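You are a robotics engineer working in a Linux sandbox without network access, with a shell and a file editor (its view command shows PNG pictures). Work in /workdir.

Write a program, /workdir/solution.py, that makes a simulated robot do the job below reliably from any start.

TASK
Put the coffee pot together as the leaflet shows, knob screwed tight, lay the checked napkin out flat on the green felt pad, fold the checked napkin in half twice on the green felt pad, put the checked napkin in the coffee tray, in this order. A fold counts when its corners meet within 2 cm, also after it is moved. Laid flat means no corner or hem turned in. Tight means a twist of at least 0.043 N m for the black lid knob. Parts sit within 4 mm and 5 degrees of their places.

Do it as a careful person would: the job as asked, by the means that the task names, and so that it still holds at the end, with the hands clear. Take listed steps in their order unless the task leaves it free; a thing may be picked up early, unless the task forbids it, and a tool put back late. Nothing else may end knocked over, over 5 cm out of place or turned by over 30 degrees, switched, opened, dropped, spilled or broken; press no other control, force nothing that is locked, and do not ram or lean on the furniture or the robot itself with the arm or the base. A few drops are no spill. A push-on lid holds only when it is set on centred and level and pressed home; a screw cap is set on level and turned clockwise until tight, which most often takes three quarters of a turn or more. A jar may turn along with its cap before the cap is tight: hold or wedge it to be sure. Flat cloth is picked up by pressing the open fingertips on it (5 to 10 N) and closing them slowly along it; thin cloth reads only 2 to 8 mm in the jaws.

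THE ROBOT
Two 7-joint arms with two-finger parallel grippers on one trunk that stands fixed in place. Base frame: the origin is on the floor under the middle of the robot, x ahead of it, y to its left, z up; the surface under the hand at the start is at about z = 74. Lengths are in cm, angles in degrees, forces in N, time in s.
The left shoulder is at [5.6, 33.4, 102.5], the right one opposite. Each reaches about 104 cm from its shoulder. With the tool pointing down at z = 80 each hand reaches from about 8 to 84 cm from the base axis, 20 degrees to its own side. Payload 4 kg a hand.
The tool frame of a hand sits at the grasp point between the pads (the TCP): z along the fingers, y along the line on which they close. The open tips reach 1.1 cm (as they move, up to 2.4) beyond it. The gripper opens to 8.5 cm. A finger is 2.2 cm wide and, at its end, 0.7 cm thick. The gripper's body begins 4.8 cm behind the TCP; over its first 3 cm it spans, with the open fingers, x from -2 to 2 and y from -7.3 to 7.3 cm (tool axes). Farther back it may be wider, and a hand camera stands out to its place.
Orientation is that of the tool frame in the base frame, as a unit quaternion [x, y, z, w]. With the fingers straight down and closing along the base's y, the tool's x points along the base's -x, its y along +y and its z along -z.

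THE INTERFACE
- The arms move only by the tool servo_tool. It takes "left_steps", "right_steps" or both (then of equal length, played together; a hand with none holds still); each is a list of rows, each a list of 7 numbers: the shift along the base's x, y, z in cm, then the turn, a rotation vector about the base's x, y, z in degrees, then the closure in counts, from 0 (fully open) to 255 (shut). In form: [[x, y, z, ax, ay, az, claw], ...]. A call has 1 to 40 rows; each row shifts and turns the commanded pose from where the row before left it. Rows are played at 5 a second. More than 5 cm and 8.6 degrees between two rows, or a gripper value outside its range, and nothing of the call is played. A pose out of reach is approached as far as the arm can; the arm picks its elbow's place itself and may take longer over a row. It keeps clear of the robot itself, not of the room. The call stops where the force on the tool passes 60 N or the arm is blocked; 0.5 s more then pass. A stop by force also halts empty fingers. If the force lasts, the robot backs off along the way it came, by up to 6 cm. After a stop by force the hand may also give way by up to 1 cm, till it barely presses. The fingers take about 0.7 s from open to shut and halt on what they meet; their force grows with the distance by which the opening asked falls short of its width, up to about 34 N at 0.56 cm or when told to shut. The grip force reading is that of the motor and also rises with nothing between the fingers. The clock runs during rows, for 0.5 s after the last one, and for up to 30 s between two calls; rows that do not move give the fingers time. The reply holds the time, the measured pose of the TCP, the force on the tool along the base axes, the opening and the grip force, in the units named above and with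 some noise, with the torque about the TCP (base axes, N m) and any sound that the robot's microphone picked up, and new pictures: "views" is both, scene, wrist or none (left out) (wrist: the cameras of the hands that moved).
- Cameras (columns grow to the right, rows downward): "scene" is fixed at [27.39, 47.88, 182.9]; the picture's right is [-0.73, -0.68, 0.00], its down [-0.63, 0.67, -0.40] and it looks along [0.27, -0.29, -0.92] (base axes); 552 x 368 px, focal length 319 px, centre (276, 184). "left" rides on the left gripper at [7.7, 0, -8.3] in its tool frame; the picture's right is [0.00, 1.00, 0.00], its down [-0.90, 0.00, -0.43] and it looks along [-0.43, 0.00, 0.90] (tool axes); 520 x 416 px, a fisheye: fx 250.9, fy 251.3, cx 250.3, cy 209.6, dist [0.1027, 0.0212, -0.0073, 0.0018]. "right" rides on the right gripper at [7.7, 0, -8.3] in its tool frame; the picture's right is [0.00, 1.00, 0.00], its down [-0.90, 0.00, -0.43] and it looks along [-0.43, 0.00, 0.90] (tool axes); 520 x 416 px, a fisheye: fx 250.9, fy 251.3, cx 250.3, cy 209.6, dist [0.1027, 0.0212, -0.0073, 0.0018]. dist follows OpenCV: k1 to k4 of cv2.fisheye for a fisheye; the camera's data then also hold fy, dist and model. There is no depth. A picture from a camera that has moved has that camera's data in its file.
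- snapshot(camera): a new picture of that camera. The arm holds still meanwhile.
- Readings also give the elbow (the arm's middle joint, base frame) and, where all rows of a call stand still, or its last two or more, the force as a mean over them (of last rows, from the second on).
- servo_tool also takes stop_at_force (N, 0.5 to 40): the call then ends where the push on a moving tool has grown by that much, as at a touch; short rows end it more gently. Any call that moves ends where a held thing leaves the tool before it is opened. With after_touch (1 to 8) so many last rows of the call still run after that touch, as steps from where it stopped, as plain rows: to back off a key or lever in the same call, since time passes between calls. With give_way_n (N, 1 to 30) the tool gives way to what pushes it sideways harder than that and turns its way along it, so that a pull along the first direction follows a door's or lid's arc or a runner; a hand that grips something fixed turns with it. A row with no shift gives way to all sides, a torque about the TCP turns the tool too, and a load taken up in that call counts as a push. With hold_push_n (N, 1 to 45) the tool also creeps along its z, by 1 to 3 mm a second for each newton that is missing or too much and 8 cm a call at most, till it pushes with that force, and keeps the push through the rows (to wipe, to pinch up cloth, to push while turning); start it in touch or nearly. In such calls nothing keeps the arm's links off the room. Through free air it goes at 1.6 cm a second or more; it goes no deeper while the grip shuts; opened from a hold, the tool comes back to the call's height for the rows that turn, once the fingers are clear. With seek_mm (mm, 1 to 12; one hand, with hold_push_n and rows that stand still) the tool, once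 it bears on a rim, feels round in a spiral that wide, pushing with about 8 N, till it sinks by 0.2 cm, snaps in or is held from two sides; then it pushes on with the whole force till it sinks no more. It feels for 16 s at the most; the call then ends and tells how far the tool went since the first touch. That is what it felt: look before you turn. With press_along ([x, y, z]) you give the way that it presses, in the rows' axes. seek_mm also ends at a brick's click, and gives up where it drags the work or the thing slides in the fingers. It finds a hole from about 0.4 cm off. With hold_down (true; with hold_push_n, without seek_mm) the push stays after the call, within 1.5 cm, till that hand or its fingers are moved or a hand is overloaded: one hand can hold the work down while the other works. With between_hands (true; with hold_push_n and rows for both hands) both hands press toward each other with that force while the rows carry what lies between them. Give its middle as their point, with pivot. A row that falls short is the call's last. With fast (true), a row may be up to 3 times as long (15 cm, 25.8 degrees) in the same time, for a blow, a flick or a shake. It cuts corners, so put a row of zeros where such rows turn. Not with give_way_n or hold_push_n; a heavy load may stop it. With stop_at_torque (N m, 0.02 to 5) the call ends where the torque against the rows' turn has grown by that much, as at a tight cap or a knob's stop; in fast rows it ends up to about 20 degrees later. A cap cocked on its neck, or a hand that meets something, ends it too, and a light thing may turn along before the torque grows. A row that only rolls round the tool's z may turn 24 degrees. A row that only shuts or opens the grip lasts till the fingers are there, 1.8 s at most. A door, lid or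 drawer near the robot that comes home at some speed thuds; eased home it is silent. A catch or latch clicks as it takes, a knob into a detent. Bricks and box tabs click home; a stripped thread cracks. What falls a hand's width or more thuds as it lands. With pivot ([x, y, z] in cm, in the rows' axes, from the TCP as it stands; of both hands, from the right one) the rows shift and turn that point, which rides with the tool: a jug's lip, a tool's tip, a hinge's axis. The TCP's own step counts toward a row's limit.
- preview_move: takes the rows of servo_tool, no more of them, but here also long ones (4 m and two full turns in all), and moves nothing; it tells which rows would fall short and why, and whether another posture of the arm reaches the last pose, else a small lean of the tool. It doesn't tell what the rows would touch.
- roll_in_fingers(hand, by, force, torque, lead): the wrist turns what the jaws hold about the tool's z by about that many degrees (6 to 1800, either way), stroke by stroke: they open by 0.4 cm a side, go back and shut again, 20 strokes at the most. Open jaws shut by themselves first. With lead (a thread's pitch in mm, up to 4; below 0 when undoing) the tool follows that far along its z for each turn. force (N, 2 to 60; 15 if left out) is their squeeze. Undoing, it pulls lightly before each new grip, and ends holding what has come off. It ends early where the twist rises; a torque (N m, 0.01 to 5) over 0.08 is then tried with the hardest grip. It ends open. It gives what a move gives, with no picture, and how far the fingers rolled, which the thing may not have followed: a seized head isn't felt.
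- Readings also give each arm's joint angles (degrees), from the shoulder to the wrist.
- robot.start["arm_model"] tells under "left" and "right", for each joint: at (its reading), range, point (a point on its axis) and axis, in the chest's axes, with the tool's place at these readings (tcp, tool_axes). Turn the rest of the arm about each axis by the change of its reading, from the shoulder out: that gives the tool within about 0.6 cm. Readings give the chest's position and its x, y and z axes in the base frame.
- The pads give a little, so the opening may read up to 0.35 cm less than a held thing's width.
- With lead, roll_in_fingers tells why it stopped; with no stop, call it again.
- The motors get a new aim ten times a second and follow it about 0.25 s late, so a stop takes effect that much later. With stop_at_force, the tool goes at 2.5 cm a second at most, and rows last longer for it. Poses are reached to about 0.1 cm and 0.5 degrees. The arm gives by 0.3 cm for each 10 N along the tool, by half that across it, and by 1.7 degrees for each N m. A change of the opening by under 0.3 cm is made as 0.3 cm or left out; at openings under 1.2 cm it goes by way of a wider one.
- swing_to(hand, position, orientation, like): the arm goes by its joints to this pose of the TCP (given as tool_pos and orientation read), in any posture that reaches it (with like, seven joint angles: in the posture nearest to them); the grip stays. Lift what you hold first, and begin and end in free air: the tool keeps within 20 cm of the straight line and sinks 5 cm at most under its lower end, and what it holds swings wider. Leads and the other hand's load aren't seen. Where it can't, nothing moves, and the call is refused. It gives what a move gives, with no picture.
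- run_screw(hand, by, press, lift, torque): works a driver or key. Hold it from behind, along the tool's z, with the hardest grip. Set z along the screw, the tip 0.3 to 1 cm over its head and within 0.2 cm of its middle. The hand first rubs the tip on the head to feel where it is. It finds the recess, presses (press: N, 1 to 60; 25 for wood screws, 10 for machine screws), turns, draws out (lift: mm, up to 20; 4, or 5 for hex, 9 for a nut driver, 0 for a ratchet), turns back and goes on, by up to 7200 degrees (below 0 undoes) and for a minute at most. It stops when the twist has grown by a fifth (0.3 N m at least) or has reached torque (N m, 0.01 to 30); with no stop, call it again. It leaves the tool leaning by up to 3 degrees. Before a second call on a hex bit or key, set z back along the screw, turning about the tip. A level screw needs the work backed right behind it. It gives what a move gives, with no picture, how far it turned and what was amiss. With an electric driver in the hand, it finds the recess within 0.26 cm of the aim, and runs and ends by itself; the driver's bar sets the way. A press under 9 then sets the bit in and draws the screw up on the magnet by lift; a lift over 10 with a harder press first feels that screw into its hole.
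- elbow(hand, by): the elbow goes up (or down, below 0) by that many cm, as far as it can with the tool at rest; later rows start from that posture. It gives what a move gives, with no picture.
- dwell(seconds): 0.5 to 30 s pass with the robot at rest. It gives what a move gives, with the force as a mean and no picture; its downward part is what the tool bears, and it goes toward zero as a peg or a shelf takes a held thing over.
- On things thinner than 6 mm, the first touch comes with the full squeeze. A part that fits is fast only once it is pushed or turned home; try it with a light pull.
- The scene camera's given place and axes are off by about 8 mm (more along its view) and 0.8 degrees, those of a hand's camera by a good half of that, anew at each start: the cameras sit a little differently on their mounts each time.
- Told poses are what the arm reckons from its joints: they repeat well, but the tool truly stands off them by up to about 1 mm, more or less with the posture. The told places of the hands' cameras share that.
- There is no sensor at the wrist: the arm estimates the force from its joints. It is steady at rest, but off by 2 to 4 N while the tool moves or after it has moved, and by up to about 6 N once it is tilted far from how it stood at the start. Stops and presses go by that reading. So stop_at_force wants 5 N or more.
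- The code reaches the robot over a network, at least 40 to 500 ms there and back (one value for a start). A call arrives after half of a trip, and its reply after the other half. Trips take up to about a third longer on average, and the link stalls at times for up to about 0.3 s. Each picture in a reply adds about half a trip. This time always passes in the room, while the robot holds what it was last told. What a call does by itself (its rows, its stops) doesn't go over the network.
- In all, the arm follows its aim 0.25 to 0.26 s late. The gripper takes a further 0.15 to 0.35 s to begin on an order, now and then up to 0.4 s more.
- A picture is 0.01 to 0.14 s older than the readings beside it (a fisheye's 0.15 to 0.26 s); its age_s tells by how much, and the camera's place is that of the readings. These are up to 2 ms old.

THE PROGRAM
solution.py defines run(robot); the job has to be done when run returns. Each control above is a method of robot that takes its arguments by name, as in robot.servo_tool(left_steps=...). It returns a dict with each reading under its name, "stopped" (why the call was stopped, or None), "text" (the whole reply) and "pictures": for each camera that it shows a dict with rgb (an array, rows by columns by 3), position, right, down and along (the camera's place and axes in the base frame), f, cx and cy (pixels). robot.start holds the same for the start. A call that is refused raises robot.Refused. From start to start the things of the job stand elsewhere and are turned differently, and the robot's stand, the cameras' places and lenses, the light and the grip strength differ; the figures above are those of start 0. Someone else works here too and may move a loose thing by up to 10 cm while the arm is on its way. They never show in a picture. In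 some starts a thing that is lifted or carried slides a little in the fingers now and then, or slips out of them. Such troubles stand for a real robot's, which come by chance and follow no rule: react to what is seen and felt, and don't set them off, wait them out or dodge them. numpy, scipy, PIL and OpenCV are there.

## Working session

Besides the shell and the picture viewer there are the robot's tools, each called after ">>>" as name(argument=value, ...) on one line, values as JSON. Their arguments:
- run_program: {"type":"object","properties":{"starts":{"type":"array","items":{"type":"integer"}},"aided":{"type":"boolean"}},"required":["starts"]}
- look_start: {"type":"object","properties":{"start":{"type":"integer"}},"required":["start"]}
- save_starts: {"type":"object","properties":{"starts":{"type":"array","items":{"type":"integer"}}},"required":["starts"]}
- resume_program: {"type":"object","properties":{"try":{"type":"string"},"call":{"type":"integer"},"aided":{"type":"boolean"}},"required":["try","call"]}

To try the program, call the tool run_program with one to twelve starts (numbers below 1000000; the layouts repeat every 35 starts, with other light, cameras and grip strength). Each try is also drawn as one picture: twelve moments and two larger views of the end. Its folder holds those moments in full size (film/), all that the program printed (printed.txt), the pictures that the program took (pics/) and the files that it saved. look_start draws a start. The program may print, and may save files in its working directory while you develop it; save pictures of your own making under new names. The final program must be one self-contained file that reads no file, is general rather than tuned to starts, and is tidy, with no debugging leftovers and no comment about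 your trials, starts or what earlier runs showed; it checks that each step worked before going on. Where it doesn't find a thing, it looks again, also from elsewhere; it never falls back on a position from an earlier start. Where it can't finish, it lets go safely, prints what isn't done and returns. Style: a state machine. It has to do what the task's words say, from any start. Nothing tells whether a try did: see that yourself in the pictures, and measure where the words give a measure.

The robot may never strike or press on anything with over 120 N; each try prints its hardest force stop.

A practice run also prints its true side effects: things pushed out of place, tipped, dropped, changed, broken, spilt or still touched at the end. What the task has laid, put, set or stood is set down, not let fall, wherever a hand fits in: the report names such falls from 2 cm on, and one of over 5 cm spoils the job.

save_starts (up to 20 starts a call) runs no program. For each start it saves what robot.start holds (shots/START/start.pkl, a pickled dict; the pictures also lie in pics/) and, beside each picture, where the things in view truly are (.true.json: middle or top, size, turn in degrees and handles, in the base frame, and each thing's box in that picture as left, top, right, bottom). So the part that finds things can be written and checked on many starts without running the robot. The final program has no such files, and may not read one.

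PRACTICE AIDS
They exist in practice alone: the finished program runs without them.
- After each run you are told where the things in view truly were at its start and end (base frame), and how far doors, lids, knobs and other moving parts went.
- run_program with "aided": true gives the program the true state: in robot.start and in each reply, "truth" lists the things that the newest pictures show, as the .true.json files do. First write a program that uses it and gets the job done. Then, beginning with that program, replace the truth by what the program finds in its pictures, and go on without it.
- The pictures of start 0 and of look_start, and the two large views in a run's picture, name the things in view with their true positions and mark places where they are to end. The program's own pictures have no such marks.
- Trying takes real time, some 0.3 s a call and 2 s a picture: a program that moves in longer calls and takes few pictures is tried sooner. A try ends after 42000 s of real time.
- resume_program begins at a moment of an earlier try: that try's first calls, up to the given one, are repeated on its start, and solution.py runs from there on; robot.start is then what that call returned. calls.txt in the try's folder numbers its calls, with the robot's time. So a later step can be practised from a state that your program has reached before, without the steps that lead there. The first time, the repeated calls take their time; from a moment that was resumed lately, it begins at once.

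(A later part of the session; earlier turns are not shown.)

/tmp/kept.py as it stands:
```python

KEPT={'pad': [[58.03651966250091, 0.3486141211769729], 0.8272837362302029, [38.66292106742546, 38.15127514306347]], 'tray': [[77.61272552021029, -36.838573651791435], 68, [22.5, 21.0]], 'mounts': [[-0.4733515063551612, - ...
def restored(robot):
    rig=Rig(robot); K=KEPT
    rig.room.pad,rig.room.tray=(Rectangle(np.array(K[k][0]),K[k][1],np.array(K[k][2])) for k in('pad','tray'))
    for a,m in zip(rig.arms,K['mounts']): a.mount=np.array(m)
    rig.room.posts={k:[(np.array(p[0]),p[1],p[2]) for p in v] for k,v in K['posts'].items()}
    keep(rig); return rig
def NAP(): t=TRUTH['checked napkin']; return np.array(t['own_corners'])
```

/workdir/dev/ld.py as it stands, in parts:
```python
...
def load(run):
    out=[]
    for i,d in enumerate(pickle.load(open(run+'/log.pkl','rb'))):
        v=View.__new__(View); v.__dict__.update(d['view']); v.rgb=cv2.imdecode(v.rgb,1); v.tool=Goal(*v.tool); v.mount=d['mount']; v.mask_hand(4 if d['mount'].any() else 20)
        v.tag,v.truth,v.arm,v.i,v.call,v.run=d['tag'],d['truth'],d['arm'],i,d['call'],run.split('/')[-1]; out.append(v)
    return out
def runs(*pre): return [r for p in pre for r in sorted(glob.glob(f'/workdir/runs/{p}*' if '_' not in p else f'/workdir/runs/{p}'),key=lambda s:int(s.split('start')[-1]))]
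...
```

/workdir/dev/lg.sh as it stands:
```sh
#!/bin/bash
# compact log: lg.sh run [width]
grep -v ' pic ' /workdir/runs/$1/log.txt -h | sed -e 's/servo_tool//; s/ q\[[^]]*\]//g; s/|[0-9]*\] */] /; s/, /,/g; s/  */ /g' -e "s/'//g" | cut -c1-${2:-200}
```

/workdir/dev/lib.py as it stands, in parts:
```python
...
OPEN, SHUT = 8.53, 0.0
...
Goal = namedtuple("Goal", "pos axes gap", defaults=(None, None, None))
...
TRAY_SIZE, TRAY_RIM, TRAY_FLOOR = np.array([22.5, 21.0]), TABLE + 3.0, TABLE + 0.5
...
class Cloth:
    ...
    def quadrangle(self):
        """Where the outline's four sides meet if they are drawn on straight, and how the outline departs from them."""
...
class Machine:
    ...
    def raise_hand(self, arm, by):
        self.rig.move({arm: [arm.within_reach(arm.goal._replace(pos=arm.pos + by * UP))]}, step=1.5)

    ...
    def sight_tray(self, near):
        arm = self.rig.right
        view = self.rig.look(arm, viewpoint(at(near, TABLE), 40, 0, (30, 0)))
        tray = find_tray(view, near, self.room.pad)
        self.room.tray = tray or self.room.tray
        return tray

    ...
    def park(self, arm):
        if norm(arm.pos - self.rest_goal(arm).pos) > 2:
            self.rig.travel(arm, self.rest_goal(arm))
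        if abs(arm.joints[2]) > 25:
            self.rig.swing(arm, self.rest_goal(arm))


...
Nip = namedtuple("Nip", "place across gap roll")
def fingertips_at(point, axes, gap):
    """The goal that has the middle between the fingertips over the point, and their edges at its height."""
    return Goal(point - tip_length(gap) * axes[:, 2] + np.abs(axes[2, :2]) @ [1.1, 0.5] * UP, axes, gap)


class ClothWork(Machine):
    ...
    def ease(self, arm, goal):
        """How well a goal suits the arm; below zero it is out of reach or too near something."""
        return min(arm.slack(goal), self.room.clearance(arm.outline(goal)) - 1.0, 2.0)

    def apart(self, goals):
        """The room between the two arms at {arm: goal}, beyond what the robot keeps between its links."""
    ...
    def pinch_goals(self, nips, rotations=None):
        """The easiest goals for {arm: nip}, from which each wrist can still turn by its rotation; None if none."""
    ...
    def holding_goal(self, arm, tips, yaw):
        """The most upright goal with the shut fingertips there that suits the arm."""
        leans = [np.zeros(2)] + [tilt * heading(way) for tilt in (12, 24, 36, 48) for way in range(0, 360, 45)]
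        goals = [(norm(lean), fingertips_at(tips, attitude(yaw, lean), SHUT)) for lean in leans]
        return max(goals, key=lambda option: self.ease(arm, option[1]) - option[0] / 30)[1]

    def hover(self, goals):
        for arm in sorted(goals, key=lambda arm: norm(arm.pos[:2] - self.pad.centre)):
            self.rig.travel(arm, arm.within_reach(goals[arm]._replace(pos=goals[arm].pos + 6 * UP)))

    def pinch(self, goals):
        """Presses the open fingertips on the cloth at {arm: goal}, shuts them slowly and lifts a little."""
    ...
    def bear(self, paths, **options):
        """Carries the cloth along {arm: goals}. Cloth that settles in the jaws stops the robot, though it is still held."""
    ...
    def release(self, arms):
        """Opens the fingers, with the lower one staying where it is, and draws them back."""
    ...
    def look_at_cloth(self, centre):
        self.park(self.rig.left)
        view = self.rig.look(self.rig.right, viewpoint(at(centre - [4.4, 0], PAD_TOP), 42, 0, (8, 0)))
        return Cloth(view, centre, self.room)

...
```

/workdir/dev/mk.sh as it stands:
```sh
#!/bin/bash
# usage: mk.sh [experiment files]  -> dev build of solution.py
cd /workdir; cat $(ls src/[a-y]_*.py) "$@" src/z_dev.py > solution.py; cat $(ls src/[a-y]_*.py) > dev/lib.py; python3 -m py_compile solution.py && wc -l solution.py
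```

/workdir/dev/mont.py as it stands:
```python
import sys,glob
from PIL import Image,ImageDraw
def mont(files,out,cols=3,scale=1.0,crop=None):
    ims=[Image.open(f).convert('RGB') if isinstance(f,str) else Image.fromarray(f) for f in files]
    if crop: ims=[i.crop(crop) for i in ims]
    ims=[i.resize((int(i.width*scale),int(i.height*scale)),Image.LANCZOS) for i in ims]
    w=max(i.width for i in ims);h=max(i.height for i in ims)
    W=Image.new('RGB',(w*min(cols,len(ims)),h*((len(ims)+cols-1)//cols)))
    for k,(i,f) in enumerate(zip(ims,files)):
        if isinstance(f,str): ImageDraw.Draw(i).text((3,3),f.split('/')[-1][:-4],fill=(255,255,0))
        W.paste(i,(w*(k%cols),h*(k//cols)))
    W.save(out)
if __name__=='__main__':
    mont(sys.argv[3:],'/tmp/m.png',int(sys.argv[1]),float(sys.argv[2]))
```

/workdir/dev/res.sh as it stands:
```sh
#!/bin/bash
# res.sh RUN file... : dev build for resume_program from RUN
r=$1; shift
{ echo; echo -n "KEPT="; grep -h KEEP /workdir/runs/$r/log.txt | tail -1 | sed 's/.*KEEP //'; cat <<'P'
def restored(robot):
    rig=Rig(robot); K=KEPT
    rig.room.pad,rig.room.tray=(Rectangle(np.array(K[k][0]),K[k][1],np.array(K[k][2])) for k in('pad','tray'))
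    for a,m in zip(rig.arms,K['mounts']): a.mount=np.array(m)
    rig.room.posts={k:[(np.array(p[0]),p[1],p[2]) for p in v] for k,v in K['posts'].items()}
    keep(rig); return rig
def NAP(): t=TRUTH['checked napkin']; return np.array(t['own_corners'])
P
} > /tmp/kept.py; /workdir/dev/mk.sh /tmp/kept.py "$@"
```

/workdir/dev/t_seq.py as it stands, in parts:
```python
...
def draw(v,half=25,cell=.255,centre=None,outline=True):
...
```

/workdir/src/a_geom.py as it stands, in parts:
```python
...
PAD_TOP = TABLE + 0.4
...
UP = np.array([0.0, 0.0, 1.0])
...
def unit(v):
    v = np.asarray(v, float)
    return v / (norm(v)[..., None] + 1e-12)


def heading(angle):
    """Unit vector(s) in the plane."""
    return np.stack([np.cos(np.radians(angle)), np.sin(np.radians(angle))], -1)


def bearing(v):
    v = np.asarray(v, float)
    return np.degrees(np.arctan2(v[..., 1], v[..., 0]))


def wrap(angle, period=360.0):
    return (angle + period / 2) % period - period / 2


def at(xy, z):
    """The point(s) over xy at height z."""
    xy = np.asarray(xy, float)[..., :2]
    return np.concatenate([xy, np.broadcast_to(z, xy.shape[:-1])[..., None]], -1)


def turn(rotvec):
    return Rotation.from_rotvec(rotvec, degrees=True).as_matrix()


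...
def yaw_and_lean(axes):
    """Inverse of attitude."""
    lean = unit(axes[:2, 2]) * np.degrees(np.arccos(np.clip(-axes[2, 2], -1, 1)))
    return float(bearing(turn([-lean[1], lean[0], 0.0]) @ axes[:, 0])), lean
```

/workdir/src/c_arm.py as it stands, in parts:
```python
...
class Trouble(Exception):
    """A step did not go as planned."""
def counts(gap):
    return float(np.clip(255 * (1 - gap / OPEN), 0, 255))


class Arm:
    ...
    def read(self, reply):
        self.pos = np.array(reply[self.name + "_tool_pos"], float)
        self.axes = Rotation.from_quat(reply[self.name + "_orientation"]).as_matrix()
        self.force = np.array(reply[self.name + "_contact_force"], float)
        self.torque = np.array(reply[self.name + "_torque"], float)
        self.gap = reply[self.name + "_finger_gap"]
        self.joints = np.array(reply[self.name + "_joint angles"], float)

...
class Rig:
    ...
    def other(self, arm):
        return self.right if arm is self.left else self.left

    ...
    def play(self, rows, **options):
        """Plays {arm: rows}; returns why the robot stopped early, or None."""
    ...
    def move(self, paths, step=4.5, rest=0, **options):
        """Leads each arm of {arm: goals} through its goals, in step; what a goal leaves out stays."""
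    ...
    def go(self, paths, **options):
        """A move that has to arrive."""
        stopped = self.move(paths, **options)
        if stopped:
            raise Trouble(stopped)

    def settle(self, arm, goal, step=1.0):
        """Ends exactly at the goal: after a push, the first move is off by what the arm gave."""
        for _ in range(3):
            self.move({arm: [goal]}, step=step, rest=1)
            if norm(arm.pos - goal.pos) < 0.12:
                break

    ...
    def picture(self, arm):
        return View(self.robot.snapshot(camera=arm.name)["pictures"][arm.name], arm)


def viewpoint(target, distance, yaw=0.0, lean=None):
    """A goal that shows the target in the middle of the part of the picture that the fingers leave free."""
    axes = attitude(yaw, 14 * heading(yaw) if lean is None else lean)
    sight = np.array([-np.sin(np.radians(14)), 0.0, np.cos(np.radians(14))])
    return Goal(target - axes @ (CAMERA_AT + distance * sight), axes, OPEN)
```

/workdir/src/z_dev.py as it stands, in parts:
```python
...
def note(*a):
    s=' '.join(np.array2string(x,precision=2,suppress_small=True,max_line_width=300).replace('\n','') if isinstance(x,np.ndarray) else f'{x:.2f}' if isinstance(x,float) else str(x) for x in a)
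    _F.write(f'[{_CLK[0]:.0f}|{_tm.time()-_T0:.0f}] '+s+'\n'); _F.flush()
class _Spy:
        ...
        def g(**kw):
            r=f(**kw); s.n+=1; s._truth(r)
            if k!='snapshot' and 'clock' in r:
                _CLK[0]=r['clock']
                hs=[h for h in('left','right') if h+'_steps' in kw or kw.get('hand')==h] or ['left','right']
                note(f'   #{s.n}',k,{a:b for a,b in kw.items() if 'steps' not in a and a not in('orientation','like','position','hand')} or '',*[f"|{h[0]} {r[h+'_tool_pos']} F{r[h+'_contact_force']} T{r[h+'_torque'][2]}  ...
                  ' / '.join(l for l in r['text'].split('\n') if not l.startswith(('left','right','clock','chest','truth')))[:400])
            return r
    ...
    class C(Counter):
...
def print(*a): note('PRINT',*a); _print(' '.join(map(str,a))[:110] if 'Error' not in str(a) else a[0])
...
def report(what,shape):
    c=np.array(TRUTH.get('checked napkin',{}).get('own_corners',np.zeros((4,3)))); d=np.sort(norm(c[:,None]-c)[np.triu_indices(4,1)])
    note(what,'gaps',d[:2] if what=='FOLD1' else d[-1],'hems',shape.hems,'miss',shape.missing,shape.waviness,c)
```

```bash
cd /workdir && dev/lg.sh 027_start3 230 | grep 'CLOTH\|FOLD\|TRAY\|plan\|pinched\|STRE\|STATE [isfl]\|PRINT'; cd dev; cat > t_one.py <<'P'
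from t_seq import *
ims=[draw(v,24,.16,outline=False)[0] for r in runs(*sys.argv[3:]) for v in [v for v in load(r) if 'look_at_cloth' in v.tag or 'stow' in v.tag or 'tray' in v.tag and 'seek' not in v.tag][int(sys.argv[1]):int(sys.argv[2])]]
mont(ims,'/workdir/dev/o.png',min(5,len(ims)),1)
P
python3 t_one.py 0 20 027
```

```text
[185] CLOTH area 948.31 open 0.93 [27.32 31.61 32.01 31.48] [0.54 0.64 0.56 1.14] 0.55 [[42.8,14.2,74.5],[43.1,-13.4,74.5],[68.0,-20.7,74.1],[73.5,10.2,74.5]]
[185] plan 10.65 False
[185] STATE lay_by_two 1
[206] pinched [0.15,0.0]
[206] PRINT lay_by_two: the fingers do not hold the cloth
[222] CLOTH area 959.22 open 0.95 [28.44 31.23 31.62 31.56] [1.15 1.25 1.02 0.85] 0.78 [[43.2,13.8,74.5],[43.4,-12.8,74.5],[69.3,-19.5,74.3],[73.1,10.1,74.5]]
[222] plan 96.95 True
[222] STATE lay_by_two 2
[237] pinched [0.15,0.15]
[247] STRETCH 26.28 [ 0.6 -2.7 -1.1] [-0.1 3.2 0. ]
[267] CLOTH area 875.02 open 0.86 [26.38 31.45 29.37 31.24] [0.95 0.3 2.71 0.84] 0.48 [[68.6,-14.0,74.6],[47.5,-17.1,76.5],[45.7,12.2,75.0],[69.8,8.2,74.5]]
[267] plan -2.54 True
[267] STATE lay_by_two 3
[290] pinched [0.15,0.15]
[297] STRETCH 27.70 [ 0.1 -2.4 -1.9] [-0.8 1.5 -1.1]
[316] CLOTH area 980.98 open 0.97 [31.31 30.69 29.79 31.93] [0.84 0.49 0.64 0.65] 0.59 [[43.9,-14.5,74.5],[74.6,-15.3,74.5],[74.7,14.5,74.9],[44.7,16.3,74.5]]
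[316] STATE iron 1
[355] PRINT False
[355] STATE fold_once 1
[377] pinched [0.2,0.2]
[388] STATE fold_twice 1
[399] FOLD1 gaps [0.14 0.14] hems [15.98 32.44 16.16 31.47] miss [0.14 0.16 0.46 0.42] 0.25 [[ 62.1 -16.1 75.1] [ 62.2 -16. 75.1] [ 62.3 15.4 75. ] [ 62.2 15.5 75. ]]
[414] pinched [0.2]
[423] STATE stow 1
[426] FOLD2 gaps 4.92 hems [15.11 17.03 17.27 15.88] miss [0.28 0.12 1.51 0.39] 1.28 [[60. 6.5 74.5] [63. 3.7 74.7] [63.9 4.3 74.5] [59.6 6.3 75.8]]
[445] pinched [0.2]
[466] TRAY gaps 7.69 hems [15.11 17.03 17.27 15.88] miss [0.28 0.12 1.51 0.39] 1.28 [[ 84.4 -42.7 74.6] [ 83.3 -41.7 74.6] [ 83.9 -43.4 74.7] [ 88.3 -37.1 74.6]]
[466] PRINT True
```

View /workdir/dev/o.png

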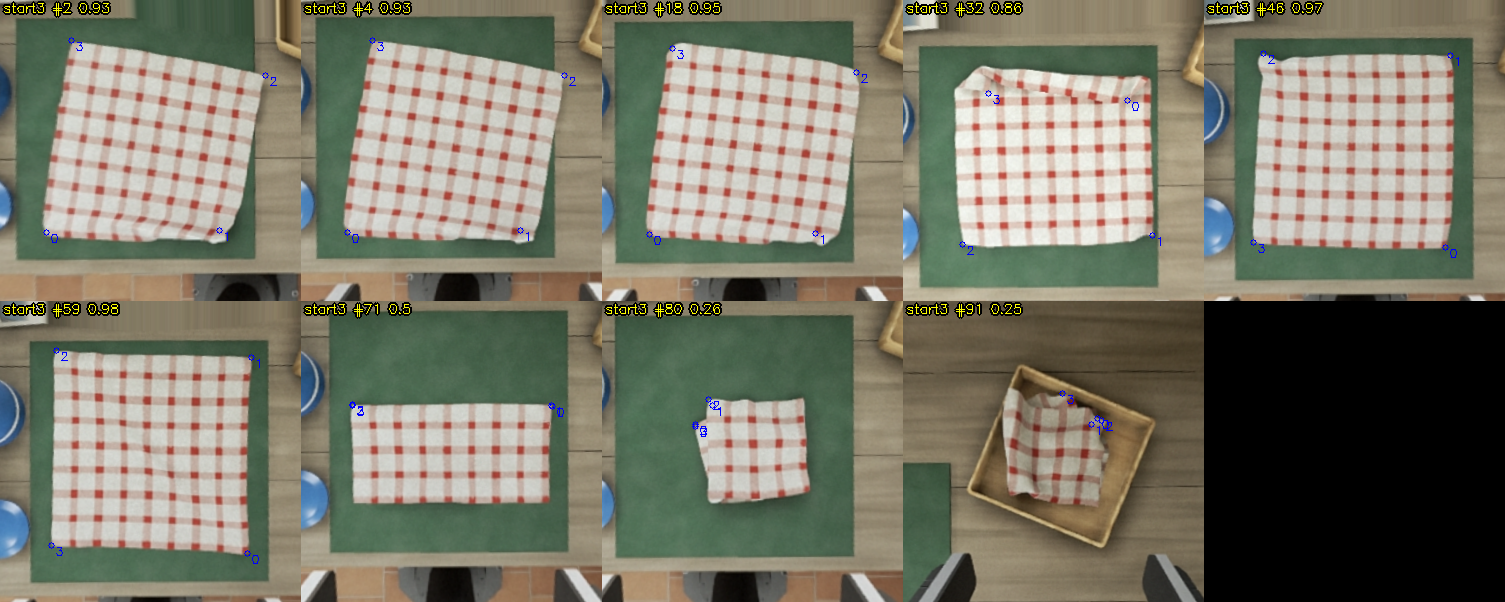

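```bash
cd /workdir && head -3 runs/027_start3/calls.txt | cut -c1-120; grep -n snapshot runs/027_start3/calls.txt | tail -6 | cut -c1-80; cat > src/o_fold.py <<'P'


class Folding(ClothWork):
    """Halves the napkin twice: pinched up along its middle it hangs doubled, and is laid down so."""

    duty = "folding the napkin twice"

    def halve(self, middles, end, way, lean):
        """Lifts the napkin by the middles {arm: place} of two sides and lays it along the bearing way, the fold at end."""
        def station(back, height, tilt):
            return {arm: fingertips_at(at(end - back * heading(way) + offsets[arm], PAD_TOP + height),
                                       turn(tilt * at(heading(way + 90), 0)) @ turn(swing * UP) @ goal.axes, SHUT)
                    for arm, goal in goals.items()}

        centre = np.mean(list(middles.values()), 0)
        swing = wrap(way + 90 - bearing(np.subtract(*middles.values())), 180)
        nips = {arm: Nip(middle + 1.7 * unit(centre - middle), way - swing, 4.0, 0.0) for arm, middle in middles.items()}
        offsets = {arm: turn(swing * UP)[:2, :2] @ (nip.place - centre) for arm, nip in nips.items()}
        goals = self.pinch_goals(nips)
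        if not goals:
            raise Trouble("the napkin's middle is out of reach")
        note([yaw_and_lean(g.axes) for g in goals.values()], self.apart(goals))
        self.pinch(goals)
        self.bear({arm: [Goal(goal.pos + 15 * UP), station(16, 17, 0)[arm]] for arm, goal in goals.items()}, step=2.5, rest=4)
        stations = [station(15.5, 14.5, 0), station(8, 8, lean / 2), station(0, 0.6, lean)]
        note([(self.apart(s), [self.ease(a, g) for a, g in s.items()]) for s in stations])
        self.bear({arm: [each[arm] for each in stations] for arm in goals}, step=2)
        self.release(goals)

    def begin(self):
        return self.fold_once

    def fold_once(self):
        corners = self.look_at_cloth(self.pad.centre).quadrangle().corners
        self.halve({self.rig.left: corners[2:].mean(0), self.rig.right: corners[:2].mean(0)}, self.pad.centre + [-13, -1], 180, 45)
        return self.fold_twice

    def fold_twice(self):
        shape = self.look_at_cloth(self.pad.centre).quadrangle()
        report("FOLD1", shape)
        corners = shape.corners
        self.halve({self.rig.left: corners[[0, 3]].mean(0), self.rig.right: corners[1:3].mean(0)}, self.pad.centre + [-7, -5], -90, 35)
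        return self.stow

    def stow(self):
        arm, tray = self.rig.right, self.room.tray
        shape = self.look_at_cloth(self.pad.centre).quadrangle()
        report("FOLD2", shape)
        along = bearing(shape.centre - shape.corners[2])
        outward = bearing(arm.outward(tray.centre))
        outward += wrap(tray.yaw + 45 - outward, 90)
        goals = self.pinch_goals({arm: Nip(shape.corners[2] + 2.0 * heading(along), along, 5.0, 3.0)}, {arm: outward - along})
        self.pinch(goals)
        self.bear({arm: [Goal(arm.pos + at(6 * heading(along), 12)), Goal(arm.pos + at(14 * heading(along), 23))]}, step=2)
        yaw = yaw_and_lean(arm.axes)[0] + outward - along
        def station(out, height):
            return self.holding_goal(arm, at(tray.centre + out * heading(outward), TRAY_FLOOR + height), yaw)
        self.bear({arm: [station(9, 27), station(9, 22)]}, step=2.5, rest=4)
        self.bear({arm: [station(8.5, 19), station(0, 11), station(-8, 1.2)]}, step=1.5)
        self.release([arm])
        self.sight_tray(tray.centre)
        report("TRAY", shape)
        return None
P
cat > dev/x3.py <<'P'
def run(robot):
    rig=restored(robot); Folding.patience=1; Folding.begin=lambda s:s.fold_twice
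    print(Folding(rig).run())
P
dev/res.sh 027_start3 dev/x3.py
```

```text
1 8.0 s swing_to
2 15.7 s swing_to
3 19.1 s servo_tool
94:94 267.4 s snapshot
108:108 316.4 s snapshot
121:121 361.6 s snapshot
133:133 399.3 s snapshot
142:142 426.5 s snapshot
153:153 466.3 s snapshot
1644 solution.py
```

>>> resume_program(try="027_start3", call=133, aided=true)

```text
start 3: the program ran to its end; ended at 473 s after 24 calls; force stops 0; side effects: none; picture: runs/028_start3/film.png
truly, at the start (base frame, cm): blue enamel pot middle [65.5, 25.6, 80.0], turned 5.0 degrees; filter chamber middle [74.2, 49.6, 78.0], turned -169.0 degrees; coffee tamper middle [51.0, 38.2, 76.7], turned -113.0 degrees; water sieve middle [55.7, 50.9, 74.9], turned -74.0 degrees; enamel lid middle [47.4, 23.9, 75.5], turned 102.0 degrees; black lid knob middle [43.2, 39.4, 75.1], turned 148.0 degrees; checked napkin middle [47.8, -29.4, 75.9], its own corners [[45.2, -19.9, 74.1], [38.5, -26.3, 74.2], [52.6, -30.5, 77.5], [50.9, -24.6, 74.7]], 19% lying open; green felt pad top [58.0, 0.3, 74.4], turned -90.0 degrees; coffee tray top [77.7, -37.0, 74.5], turned -113.0 degrees; coffee tray middle [77.7, -37.0, 75.5], turned -113.0 degrees
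truly, at the end (base frame, cm): blue enamel pot middle [65.5, 25.6, 80.0], turned 5.0 degrees; filter chamber middle [74.2, 49.6, 78.0], turned -169.0 degrees; coffee tamper middle [51.0, 38.2, 76.7], turned -113.0 degrees; water sieve middle [55.7, 50.9, 74.9], turned -74.0 degrees; enamel lid middle [47.4, 23.9, 75.5], turned 102.0 degrees; black lid knob middle [43.2, 39.4, 75.1], turned 148.0 degrees; checked napkin middle [78.5, -30.5, 75.9], its own corners [[66.8, -20.6, 74.1], [86.6, -22.1, 75.4], [67.8, -40.4, 77.1], [73.2, -31.2, 76.7]], 33% lying open; green felt pad top [58.0, 0.3, 74.4], turned -90.0 degrees; coffee tray top [77.7, -37.0, 74.5], turned -113.0 degrees; coffee tray middle [77.7, -37.0, 75.5], turned -113.0 degrees
True
```

```bash
cd /workdir && dev/lg.sh 028_start3 250 | tail -n +2; cd dev; python3 t_one.py 0 20 028
```

```text
[0] STATE <lambda> 1
[0] STATE fold_twice 1
[401] #1 |r [51.62,0.37,106.94] F[0.3,-1.9,1.0] T0.04 g8.52 
[401] FOLD1 gaps [0.14 0.14] hems [16.01 32.34 16.1 31.52] miss [0.17 0.18 0.43 0.32] 0.25 [[ 62.1 -16.1 75.1] [ 62.2 -16. 75.1] [ 62.3 15.4 75. ] [ 62.2 15.5 75. ]]
[401] [(0.027763212406966886,array([3.59999958e+01,1.74441401e-02])),(0.027763212406966883,array([0.,0.]))] 3.98
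[405] #3 |r [60.77,-0.24,82.72] F[-2.3,0.0,0.2] T0.04 g4.05 
[409] #4 |l [46.8,-0.26,82.97] F[1.3,1.0,-1.1] T-0.08 g4.0 
[410] #5 |l [46.81,-0.2,77.02] F[0.7,-0.6,-1.2] T-0.07 g4.0 |r [60.81,-0.24,76.86] F[-0.5,-0.3,4.4] T0.08 g4.05 
[419] #6 {hold_push_n: 7} |l [47.3,-0.57,77.11] F[0.9,-1.7,9.1] T-0.11 g0.56 |r [60.89,-0.09,77.03] F[-1.2,1.2,6.4] T0.09 g0.2 
[421] #7 |l [46.82,0.11,79.32] F[-0.2,0.3,-2.3] T0.04 g0.24 |r [60.7,-0.34,79.18] F[0.5,0.1,-1.3] T0.14 g0.2 
[421] pinched [0.24,0.2]
[424] #8 |l [43.3,11.37,93.96] F[1.0,-0.9,-2.5] T-0.01 g0.24 |r [57.31,11.35,93.8] F[-0.4,-0.9,0.4] T0.11 g0.2 
[424] [(np.float64(4.048854841925917),[2.0,2.0]),(np.float64(4.031509564408087),[2.0,2.0]),(np.float64(2.8861559690614698),[2.0,2.0])]
[428] #9 |l [43.36,-5.75,77.37] F[1.0,0.6,-0.1] T-0.15 g0.24 |r [57.41,-5.98,77.26] F[-3.5,-0.3,0.2] T-0.26 g0.2 
[431] #10 |l [40.7,-7.25,83.82] F[0.9,1.8,-4.2] T-0.21 g2.84 |r [57.39,-8.09,84.29] F[-1.2,0.9,-1.3] T-0.15 g2.81 
[431] STATE stow 1
[435] #11 |l [47.96,36.29,108.07] F[1.7,-1.2,-0.2] T0.14 g8.52 
[437] #12 swing_to |l [48.04,36.34,107.93] F[0.7,-0.7,0.6] T0.07 g8.52 
[440] #13 |r [51.52,0.39,106.95] F[0.5,-0.5,1.7] T0.07 g8.52 
[440] FOLD2 gaps 7.95 hems [16.38 15. 16.76 16.55] miss [0.06 0.85 0.06 0.69] 2.52 [[54.5 8.9 74.5] [58.5 6.4 74.9] [59.4 8.7 74.5] [52.6 11.7 75.5]]
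[444] #15 |r [57.71,7.52,82.62] F[0.0,0.2,-1.1] T0.0 g5.0 
[445] #16 |r [57.74,7.48,76.7] F[-0.8,0.4,2.1] T0.16 g5.0 
[448] #17 {hold_push_n: 7} |r [57.74,7.53,77.08] F[-1.6,-0.4,6.0] T0.08 g0.2 
[450] #18 |r [57.66,7.46,79.2] F[-0.5,1.0,-0.4] T0.03 g0.15 
[450] pinched [0.15]
[453] #19 |r [47.03,-1.73,102.15] F[-0.5,1.3,-0.8] T-0.01 g0.15 
[460] #20 |r [84.89,-33.21,99.12] F[-0.2,1.9,-0.7] T-0.1 g0.2 
[464] #21 |r [70.27,-40.11,78.13] F[-0.4,0.9,0.4] T0.1 g0.2 
[468] #22 |r [70.27,-40.05,85.68] F[-1.1,0.1,-2.9] T0.03 g2.81 
[472] #23 |r [64.12,-36.92,101.39] F[1.7,0.2,-2.0] T-0.07 g8.52 
[472] tray Rectangle(centre=array([ 77.41272552,-36.83857365]),yaw=68,size=array([22.5,21. ])) 0.84
[472] TRAY gaps 26.29 hems [16.38 15. 16.76 16.55] miss [0.06 0.85 0.06 0.69] 2.52 [[ 66.8 -20.6 74.1] [ 86.6 -22.1 75.4] [ 67.8 -40.4 77.1] [ 73.2 -31.2 76.7]]
[472] PRINT True
[472] end
```

View /workdir/dev/o.png

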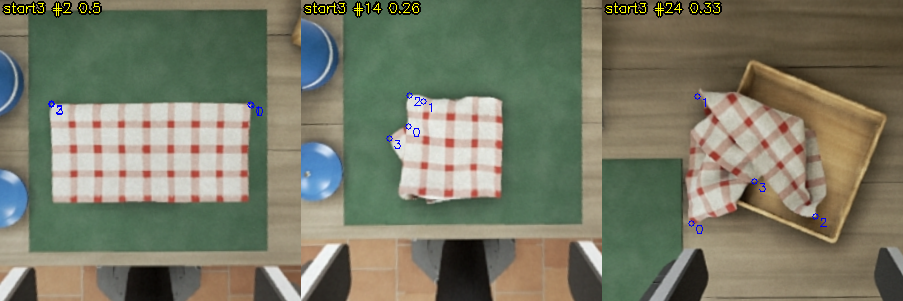

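```bash
cd /workdir && ls runs/028_start3/film; python3 -c "
from PIL import Image; import glob
F=sorted(glob.glob('runs/028_start3/film/*')); print(Image.open(F[0]).size)
"
```

```text
00_178s.png
01_203s.png
02_216s.png
03_244s.png
04_258s.png
05_288s.png
06_305s.png
07_348s.png
08_370s.png
09_419s.png
10_444s.png
11_473s.png
(640, 400)
```

View /workdir/runs/028_start3/film.png

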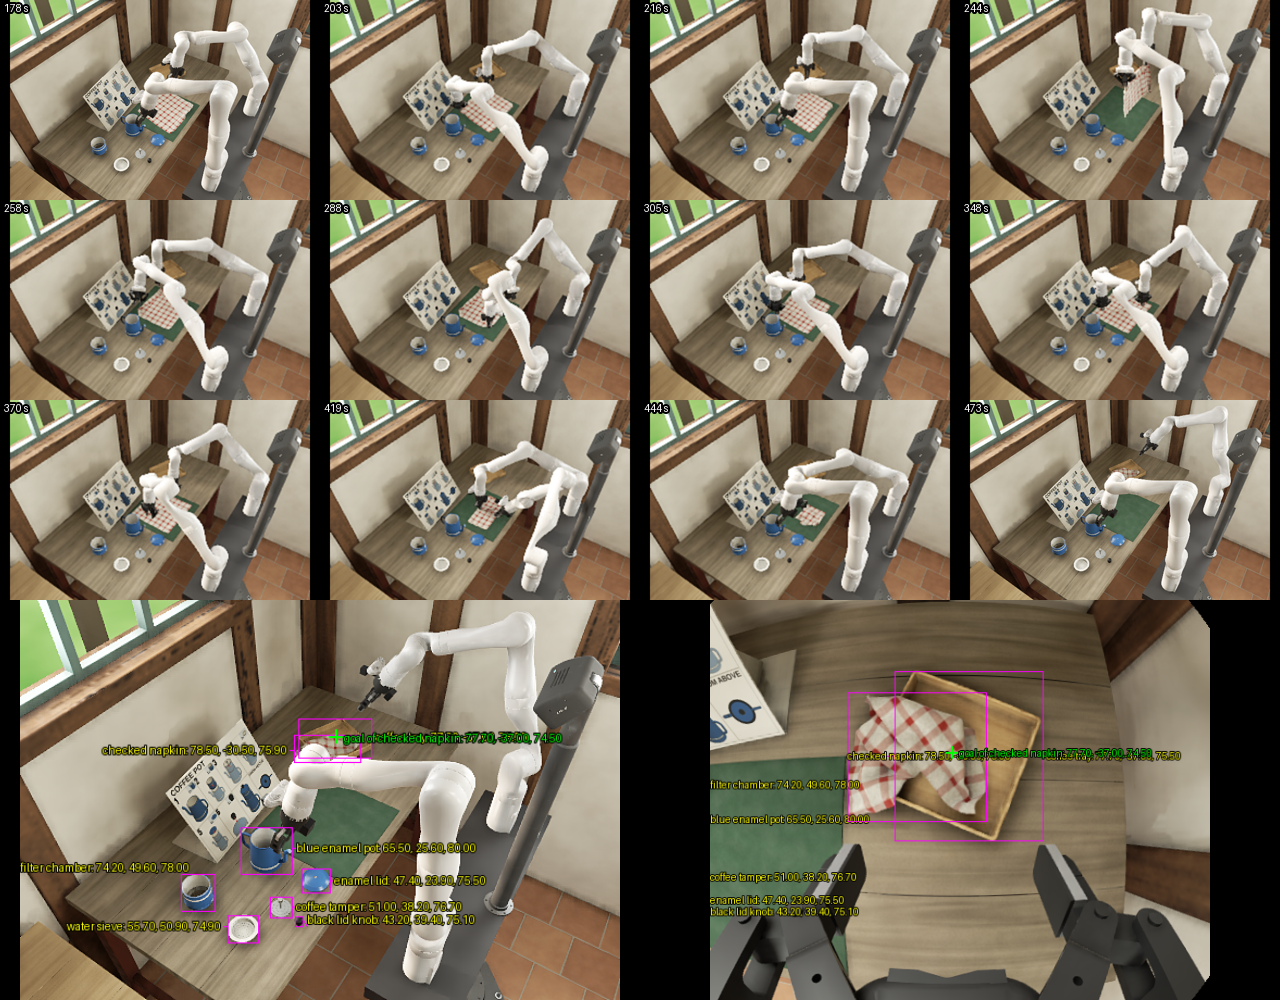

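```bash
cd /workdir && cat > dev/x4.py <<'P'
def run(robot):
    rig=restored(robot); M=Folding(rig); L,R=rig.arms
    q=M.look_at_cloth(rig.room.pad.centre).quadrangle(); C=q.corners
    def trial(arm,nip,sweep,push=7):
        o=rig.other(arm); M.park(o)
        G=M.pinch_goals({arm:nip}); g=G[arm]; M.hover(G)
        y=-25*arm.side*-1; vp=viewpoint(at(nip.place,75),22,y,48*heading(y)); vp=vp._replace(pos=at(vp.pos,max(vp.pos[2],80.5)))
        rig.go({o:[vp._replace(pos=vp.pos+10*UP),vp]},rest=1)
        rig.move({arm:[g._replace(pos=g.pos+UP),g]})
        n=int(g.gap/.35); d=sweep*g.gap/2/n*heading(nip.across)
        rows=[[d[0]*bool(k),d[1]*bool(k),-.001*bool(k),0.,0.,0.,counts(g.gap*(1-k/n))] for k in range(n+1)]
        for part in (rows[:n//3+1],rows[n//3+1:2*n//3+1],rows[2*n//3+1:]): rig.play({arm:part},hold_push_n=push); rig.picture(o)
        gap=arm.gap; rig.move({arm:[Goal(arm.pos+4*UP)]},step=1); rig.picture(o); note('TRIAL',nip,sweep,'->',gap,arm.gap,NAP())
        rig.move({arm:[Goal(arm.pos-3*UP)]},step=1); M.release([arm]); M.raise_hand(o,12)
    trial(L,Nip(C[2]+[-1.3,-(2.6-1.7)],-90,3.4,5),1); M.park(L)
    trial(R,Nip(C[1]+[-1.3,1.6],90,4.2,4),0)
    M.look_at_cloth(rig.room.pad.centre); note('TRIAL',NAP())
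P
cat > dev/t_side.py <<'P'
from ld import *
V=[v for v in load(runs(sys.argv[1])[0]) if v.tag.startswith(sys.argv[2])]
mont([v.rgb[60:230,150:350] for v in V],'/workdir/dev/o.png',4,1.8)
P
dev/res.sh 027_start3 dev/x4.py
```

```text
1658 solution.py
```

>>> resume_program(try="027_start3", call=133, aided=true)

```text
start 3: the program ran to its end; ended at 405 s after 3 calls; force stops 0; side effects: none; picture: runs/029_start3/film.png
truly, at the start (base frame, cm): blue enamel pot middle [65.5, 25.6, 80.0], turned 5.0 degrees; filter chamber middle [74.2, 49.6, 78.0], turned -169.0 degrees; coffee tamper middle [51.0, 38.2, 76.7], turned -113.0 degrees; water sieve middle [55.7, 50.9, 74.9], turned -74.0 degrees; enamel lid middle [47.4, 23.9, 75.5], turned 102.0 degrees; black lid knob middle [43.2, 39.4, 75.1], turned 148.0 degrees; checked napkin middle [47.8, -29.4, 75.9], its own corners [[45.2, -19.9, 74.1], [38.5, -26.3, 74.2], [52.6, -30.5, 77.5], [50.9, -24.6, 74.7]], 19% lying open; green felt pad top [58.0, 0.3, 74.4], turned -90.0 degrees; coffee tray top [77.7, -37.0, 74.5], turned -113.0 degrees; coffee tray middle [77.7, -37.0, 75.5], turned -113.0 degrees
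truly, at the end (base frame, cm): blue enamel pot middle [65.5, 25.6, 80.0], turned 5.0 degrees; filter chamber middle [74.2, 49.6, 78.0], turned -169.0 degrees; coffee tamper middle [51.0, 38.2, 76.7], turned -113.0 degrees; water sieve middle [55.7, 50.9, 74.9], turned -74.0 degrees; enamel lid middle [47.4, 23.9, 75.5], turned 102.0 degrees; black lid knob middle [43.2, 39.4, 75.1], turned 148.0 degrees; checked napkin middle [54.9, -0.2, 74.6], its own corners [[62.1, -16.1, 75.1], [62.2, -16.0, 75.1], [62.3, 15.4, 75.0], [62.2, 15.5, 75.0]], 50% lying open; green felt pad top [58.0, 0.3, 74.4], turned -90.0 degrees; coffee tray top [77.7, -37.0, 74.5], turned -113.0 degrees; coffee tray middle [77.7, -37.0, 75.5], turned -113.0 degrees
Traceback (most recent call last):
  File "solution.py", line 1651, in run
    try: _run(_Spy(robot))
         ~~~~^^^^^^^^^^^^^
  File "solution.py", line 1595, in run
    trial(L,Nip(C[2]+[-1.3,-(2.6-1.7)],-90,3.4,5),1); M.park(L)
    ~~~~~^^^^^^^^^^^^^^^^^^^^^^^^^^^^^^^^^^^^^^^^^^^
  File "solution.py", line 1586, in trial
    G=M.pinch_goals({arm:nip}); g=G[arm]; M.hover(G)
                                  ~^^^^^
TypeError: 'NoneType' object is not subscriptable
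```

```bash
cd /workdir && dev/lg.sh 029_start3 250 | grep 'TRIAL\|hold_push\|Error\|Trou'; cd dev; python3 t_side.py 029 trial
```

```text
TypeError: NoneType object is not subscriptable
TypeError: NoneType object is not subscriptable
Traceback (most recent call last):
  File "/workdir/dev/t_side.py", line 3, in <module>
    mont([v.rgb[60:230,150:350] for v in V],'/workdir/dev/o.png',4,1.8)
    ~~~~^^^^^^^^^^^^^^^^^^^^^^^^^^^^^^^^^^^^^^^^^^^^^^^^^^^^^^^^^^^^^^^
  File "/workdir/dev/mont.py", line 7, in mont
    w=max(i.width for i in ims);h=max(i.height for i in ims)
ValueError: max() iterable argument is empty
```

View /workdir/dev/o.png

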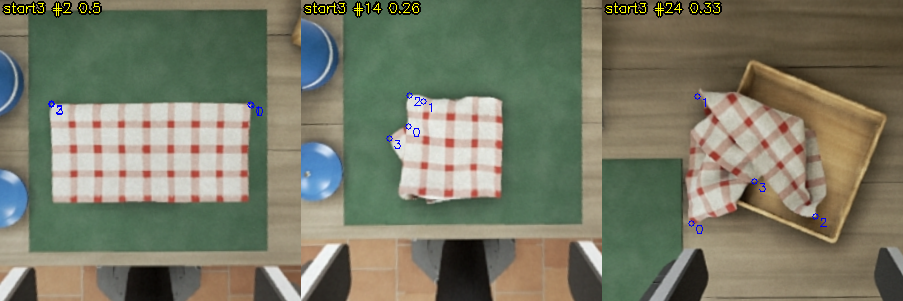

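```bash
cd /workdir && python3 - <<'P'
s=open('dev/x4.py').read()
s=s.replace("y=-25*arm.side*-1;","y=85;").replace("o=rig.other(arm); M.park(o)","o=rig.other(arm)").replace("; M.raise_hand(o,12)","; rig.move({o:[Goal(o.pos+[0,-15,10])]})")
i=s.index("    trial(L,Nip"); j=s.index("    M.look_at_cloth(rig.room.pad.centre); note")
s=s[:i]+"""    trial(L,Nip(C[2]+[-(2.6-1.7),-2.5],180,3.4,5),1)
    trial(L,Nip(C[1]+[-1.6,1.5],180,4.2,4),0)
"""+s[j:]
open('dev/x4.py','w').write(s)
P
dev/res.sh 027_start3 dev/x4.py
```

```text
1658 solution.py
```

>>> resume_program(try="027_start3", call=133, aided=true)

```text
start 3: the program ran to its end; ended at 430 s after 17 calls; force stops 0; side effects: none; picture: runs/030_start3/film.png
truly, at the start (base frame, cm): blue enamel pot middle [65.5, 25.6, 80.0], turned 5.0 degrees; filter chamber middle [74.2, 49.6, 78.0], turned -169.0 degrees; coffee tamper middle [51.0, 38.2, 76.7], turned -113.0 degrees; water sieve middle [55.7, 50.9, 74.9], turned -74.0 degrees; enamel lid middle [47.4, 23.9, 75.5], turned 102.0 degrees; black lid knob middle [43.2, 39.4, 75.1], turned 148.0 degrees; checked napkin middle [47.8, -29.4, 75.9], its own corners [[45.2, -19.9, 74.1], [38.5, -26.3, 74.2], [52.6, -30.5, 77.5], [50.9, -24.6, 74.7]], 19% lying open; green felt pad top [58.0, 0.3, 74.4], turned -90.0 degrees; coffee tray top [77.7, -37.0, 74.5], turned -113.0 degrees; coffee tray middle [77.7, -37.0, 75.5], turned -113.0 degrees
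truly, at the end (base frame, cm): blue enamel pot middle [65.5, 25.6, 80.0], turned 5.0 degrees; filter chamber middle [74.2, 49.6, 78.0], turned -169.0 degrees; coffee tamper middle [51.0, 38.2, 76.7], turned -113.0 degrees; water sieve middle [55.7, 50.9, 74.9], turned -74.0 degrees; enamel lid middle [47.4, 23.9, 75.5], turned 102.0 degrees; black lid knob middle [43.2, 39.4, 75.1], turned 148.0 degrees; checked napkin middle [55.0, 0.9, 74.7], its own corners [[62.6, -14.9, 75.3], [63.4, -13.5, 74.5], [60.8, 15.5, 75.3], [61.7, 15.8, 75.3]], 49% lying open; green felt pad top [58.0, 0.3, 74.4], turned -90.0 degrees; coffee tray top [77.7, -37.0, 74.5], turned -113.0 degrees; coffee tray middle [77.7, -37.0, 75.5], turned -113.0 degrees; leaflet middle [90.1, 15.5, 87.3], turned -85.0 degrees
 g=G[arm]; M.hover(G)
                                          ~~~~~~~^^^
  File "solution.py", line 1288, in
```

```bash
cd /workdir && dev/lg.sh 030_start3 250 | grep 'TRIAL\|hold_push\|Error\|Trou'; cd dev; python3 t_side.py 030 trial
```

```text
[413] #6 {hold_push_n: 7} |l [61.49,13.51,76.89] F[3.6,0.2,5.3] T-0.04 g2.31 
[415] #8 {hold_push_n: 7} |l [60.81,13.43,76.92] F[1.5,1.3,7.8] T-0.06 g1.21 
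[418] #10 {hold_push_n: 7} |l [60.31,13.38,77.2] F[1.0,0.4,9.0] T0.05 g0.41 
[420] TRIAL Nip(place=array([61.55312831,13.50235479]),across=180,gap=3.4,roll=5) 1 -> 0.41 0.20 [[ 62.6 -14.9 75.3] [ 63.5 -13.5 74.5] [ 59.8 15.6 78.6] [ 61.7 15.4 75.5]]
 raise Trouble(stopped)
<run_path>.Trouble: the move fell short
 raise Trouble(stopped)
<run_path>.Trouble: the move fell short
```

View /workdir/dev/o.png

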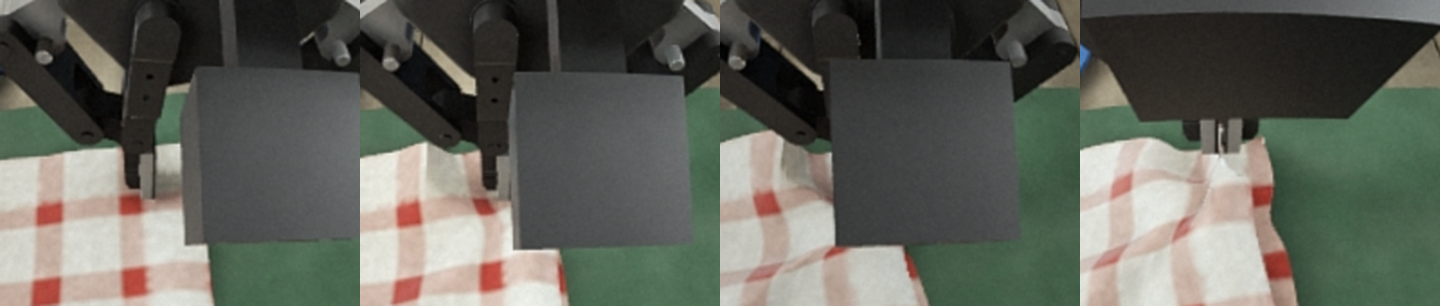

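```bash
cd /workdir && cat > dev/x4.py <<'P'
def trial(M,arm,edge,inward,off,gap,roll,sweep,push=7):
    rig=M.rig; nip=Nip(edge+(gap/2-off)*heading(inward),inward,gap,roll)
    G=M.pinch_goals({arm:nip}); g=G[arm]; M.hover(G)
    rig.move({arm:[g._replace(pos=g.pos+UP),g]})
    n=9; d=sweep*g.gap/2/n*heading(nip.across)
    rows=[[d[0]*bool(k),d[1]*bool(k),-.001*bool(k),0.,0.,0.,counts(g.gap*(1-k/n))] for k in range(n+1)]+[[0,0,-.001,0,0,0,255]]*3
    for part in (rows[:4],rows[4:7],rows[7:]): rig.play({arm:part},hold_push_n=push); rig.picture(arm)
    g0=arm.gap; z=arm.pos[2]; rig.settle(arm,Goal(arm.pos+5*UP)); rig.picture(arm); note('TRIAL',inward,off,gap,roll,sweep,'->',z,g0,arm.gap,NAP())
    rig.move({arm:[Goal(arm.pos-4*UP-at(2*heading(inward),0))]},step=1); M.release([arm])
def run(robot):
    rig=restored(robot); M=Folding(rig); L,R=rig.arms
    q=M.look_at_cloth(rig.room.pad.centre).quadrangle(); C=q.corners
    for k,a in TRIALS:
        trial(M,R,M.look_at_cloth(rig.room.pad.centre).quadrangle().corners[k]+a[0],*a[1:])
    M.look_at_cloth(rig.room.pad.centre); note('TRIAL',NAP())
TRIALS=[(1,([-1.3,0],90,.6,4.4,5,0)),(2,([0,-1.5],180,.8,6.,6,1))]
P
cat > dev/t_side.py <<'P'
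from ld import *
V=[v for r in runs(*sys.argv[2:]) for v in load(r) if v.tag.startswith(sys.argv[1])]
mont([v.rgb[170:340,150:350] for v in V],'/workdir/dev/o.png',4,1.8)
P
dev/res.sh 027_start3 dev/x4.py
```

```text
1657 solution.py
```

>>> resume_program(try="027_start3", call=133, aided=true)

```text
start 3: the program ran to its end; ended at 455 s after 34 calls; force stops 0; side effects: none; picture: runs/031_start3/film.png
truly, at the start (base frame, cm): blue enamel pot middle [65.5, 25.6, 80.0], turned 5.0 degrees; filter chamber middle [74.2, 49.6, 78.0], turned -169.0 degrees; coffee tamper middle [51.0, 38.2, 76.7], turned -113.0 degrees; water sieve middle [55.7, 50.9, 74.9], turned -74.0 degrees; enamel lid middle [47.4, 23.9, 75.5], turned 102.0 degrees; black lid knob middle [43.2, 39.4, 75.1], turned 148.0 degrees; checked napkin middle [47.8, -29.4, 75.9], its own corners [[45.2, -19.9, 74.1], [38.5, -26.3, 74.2], [52.6, -30.5, 77.5], [50.9, -24.6, 74.7]], 19% lying open; green felt pad top [58.0, 0.3, 74.4], turned -90.0 degrees; coffee tray top [77.7, -37.0, 74.5], turned -113.0 degrees; coffee tray middle [77.7, -37.0, 75.5], turned -113.0 degrees
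truly, at the end (base frame, cm): blue enamel pot middle [65.5, 25.6, 80.0], turned 5.0 degrees; filter chamber middle [74.2, 49.6, 78.0], turned -169.0 degrees; coffee tamper middle [51.0, 38.2, 76.7], turned -113.0 degrees; water sieve middle [55.7, 50.9, 74.9], turned -74.0 degrees; enamel lid middle [47.4, 23.9, 75.5], turned 102.0 degrees; black lid knob middle [43.2, 39.4, 75.1], turned 148.0 degrees; checked napkin middle [55.2, -1.7, 74.7], its own corners [[62.5, -17.0, 75.4], [62.8, -17.1, 75.5], [61.3, 13.3, 75.2], [62.6, 13.7, 74.7]], 49% lying open; green felt pad top [58.0, 0.3, 74.4], turned -90.0 degrees; coffee tray top [77.7, -37.0, 74.5], turned -113.0 degrees
```

```bash
cd /workdir && dev/lg.sh 031_start3 250 | grep 'TRIAL\|Error\|Trou'; cd dev; python3 t_side.py trial 031
```

```text
[420] TRIAL 90 0.60 4.40 5 0 -> 76.97 0.83 0.24 [[ 62.1 -14.8 80. ] [ 62.3 -14.9 80.9] [ 62.7 14. 75.1] [ 62.6 14.1 75.1]]
[445] TRIAL 180 0.80 6.00 6 1 -> 77.11 1.16 1.16 [[ 62.6 -16.9 75.5] [ 62.8 -16.9 75.6] [ 58.4 13. 79.9] [ 61.8 13.5 75. ]]
[454] TRIAL [[ 62.5 -17. 75.4] [ 62.8 -17.1 75.5] [ 61.3 13.3 75.2] [ 62.6 13.7 74.7]]
```

View /workdir/dev/o.png

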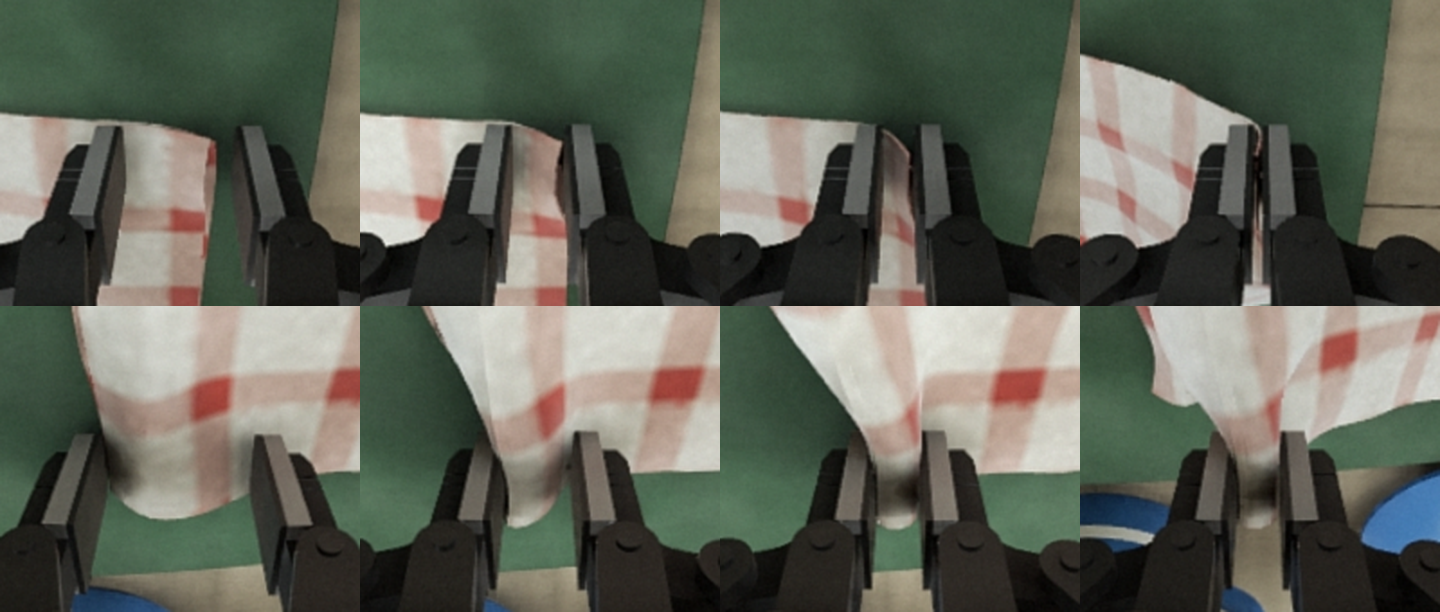

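```bash
cd /workdir && python3 - <<'P'
s=open('dev/x4.py').read()
s=s[:s.index('TRIALS=[')]+"TRIALS=[(1,([-1.2,15.6],90,2.8,5.6,0,0,7)),(2,([-1.2,-7.8],90,4.1,8.2,0,0,10)),(1,([-1.2,5.2],90,1.5,3.,0,0,14))]\n"
s=s.replace("-at(2*heading(inward),0)","")
open('dev/x4.py','w').write(s)
P
dev/res.sh 027_start3 dev/x4.py
```

```text
1657 solution.py
```

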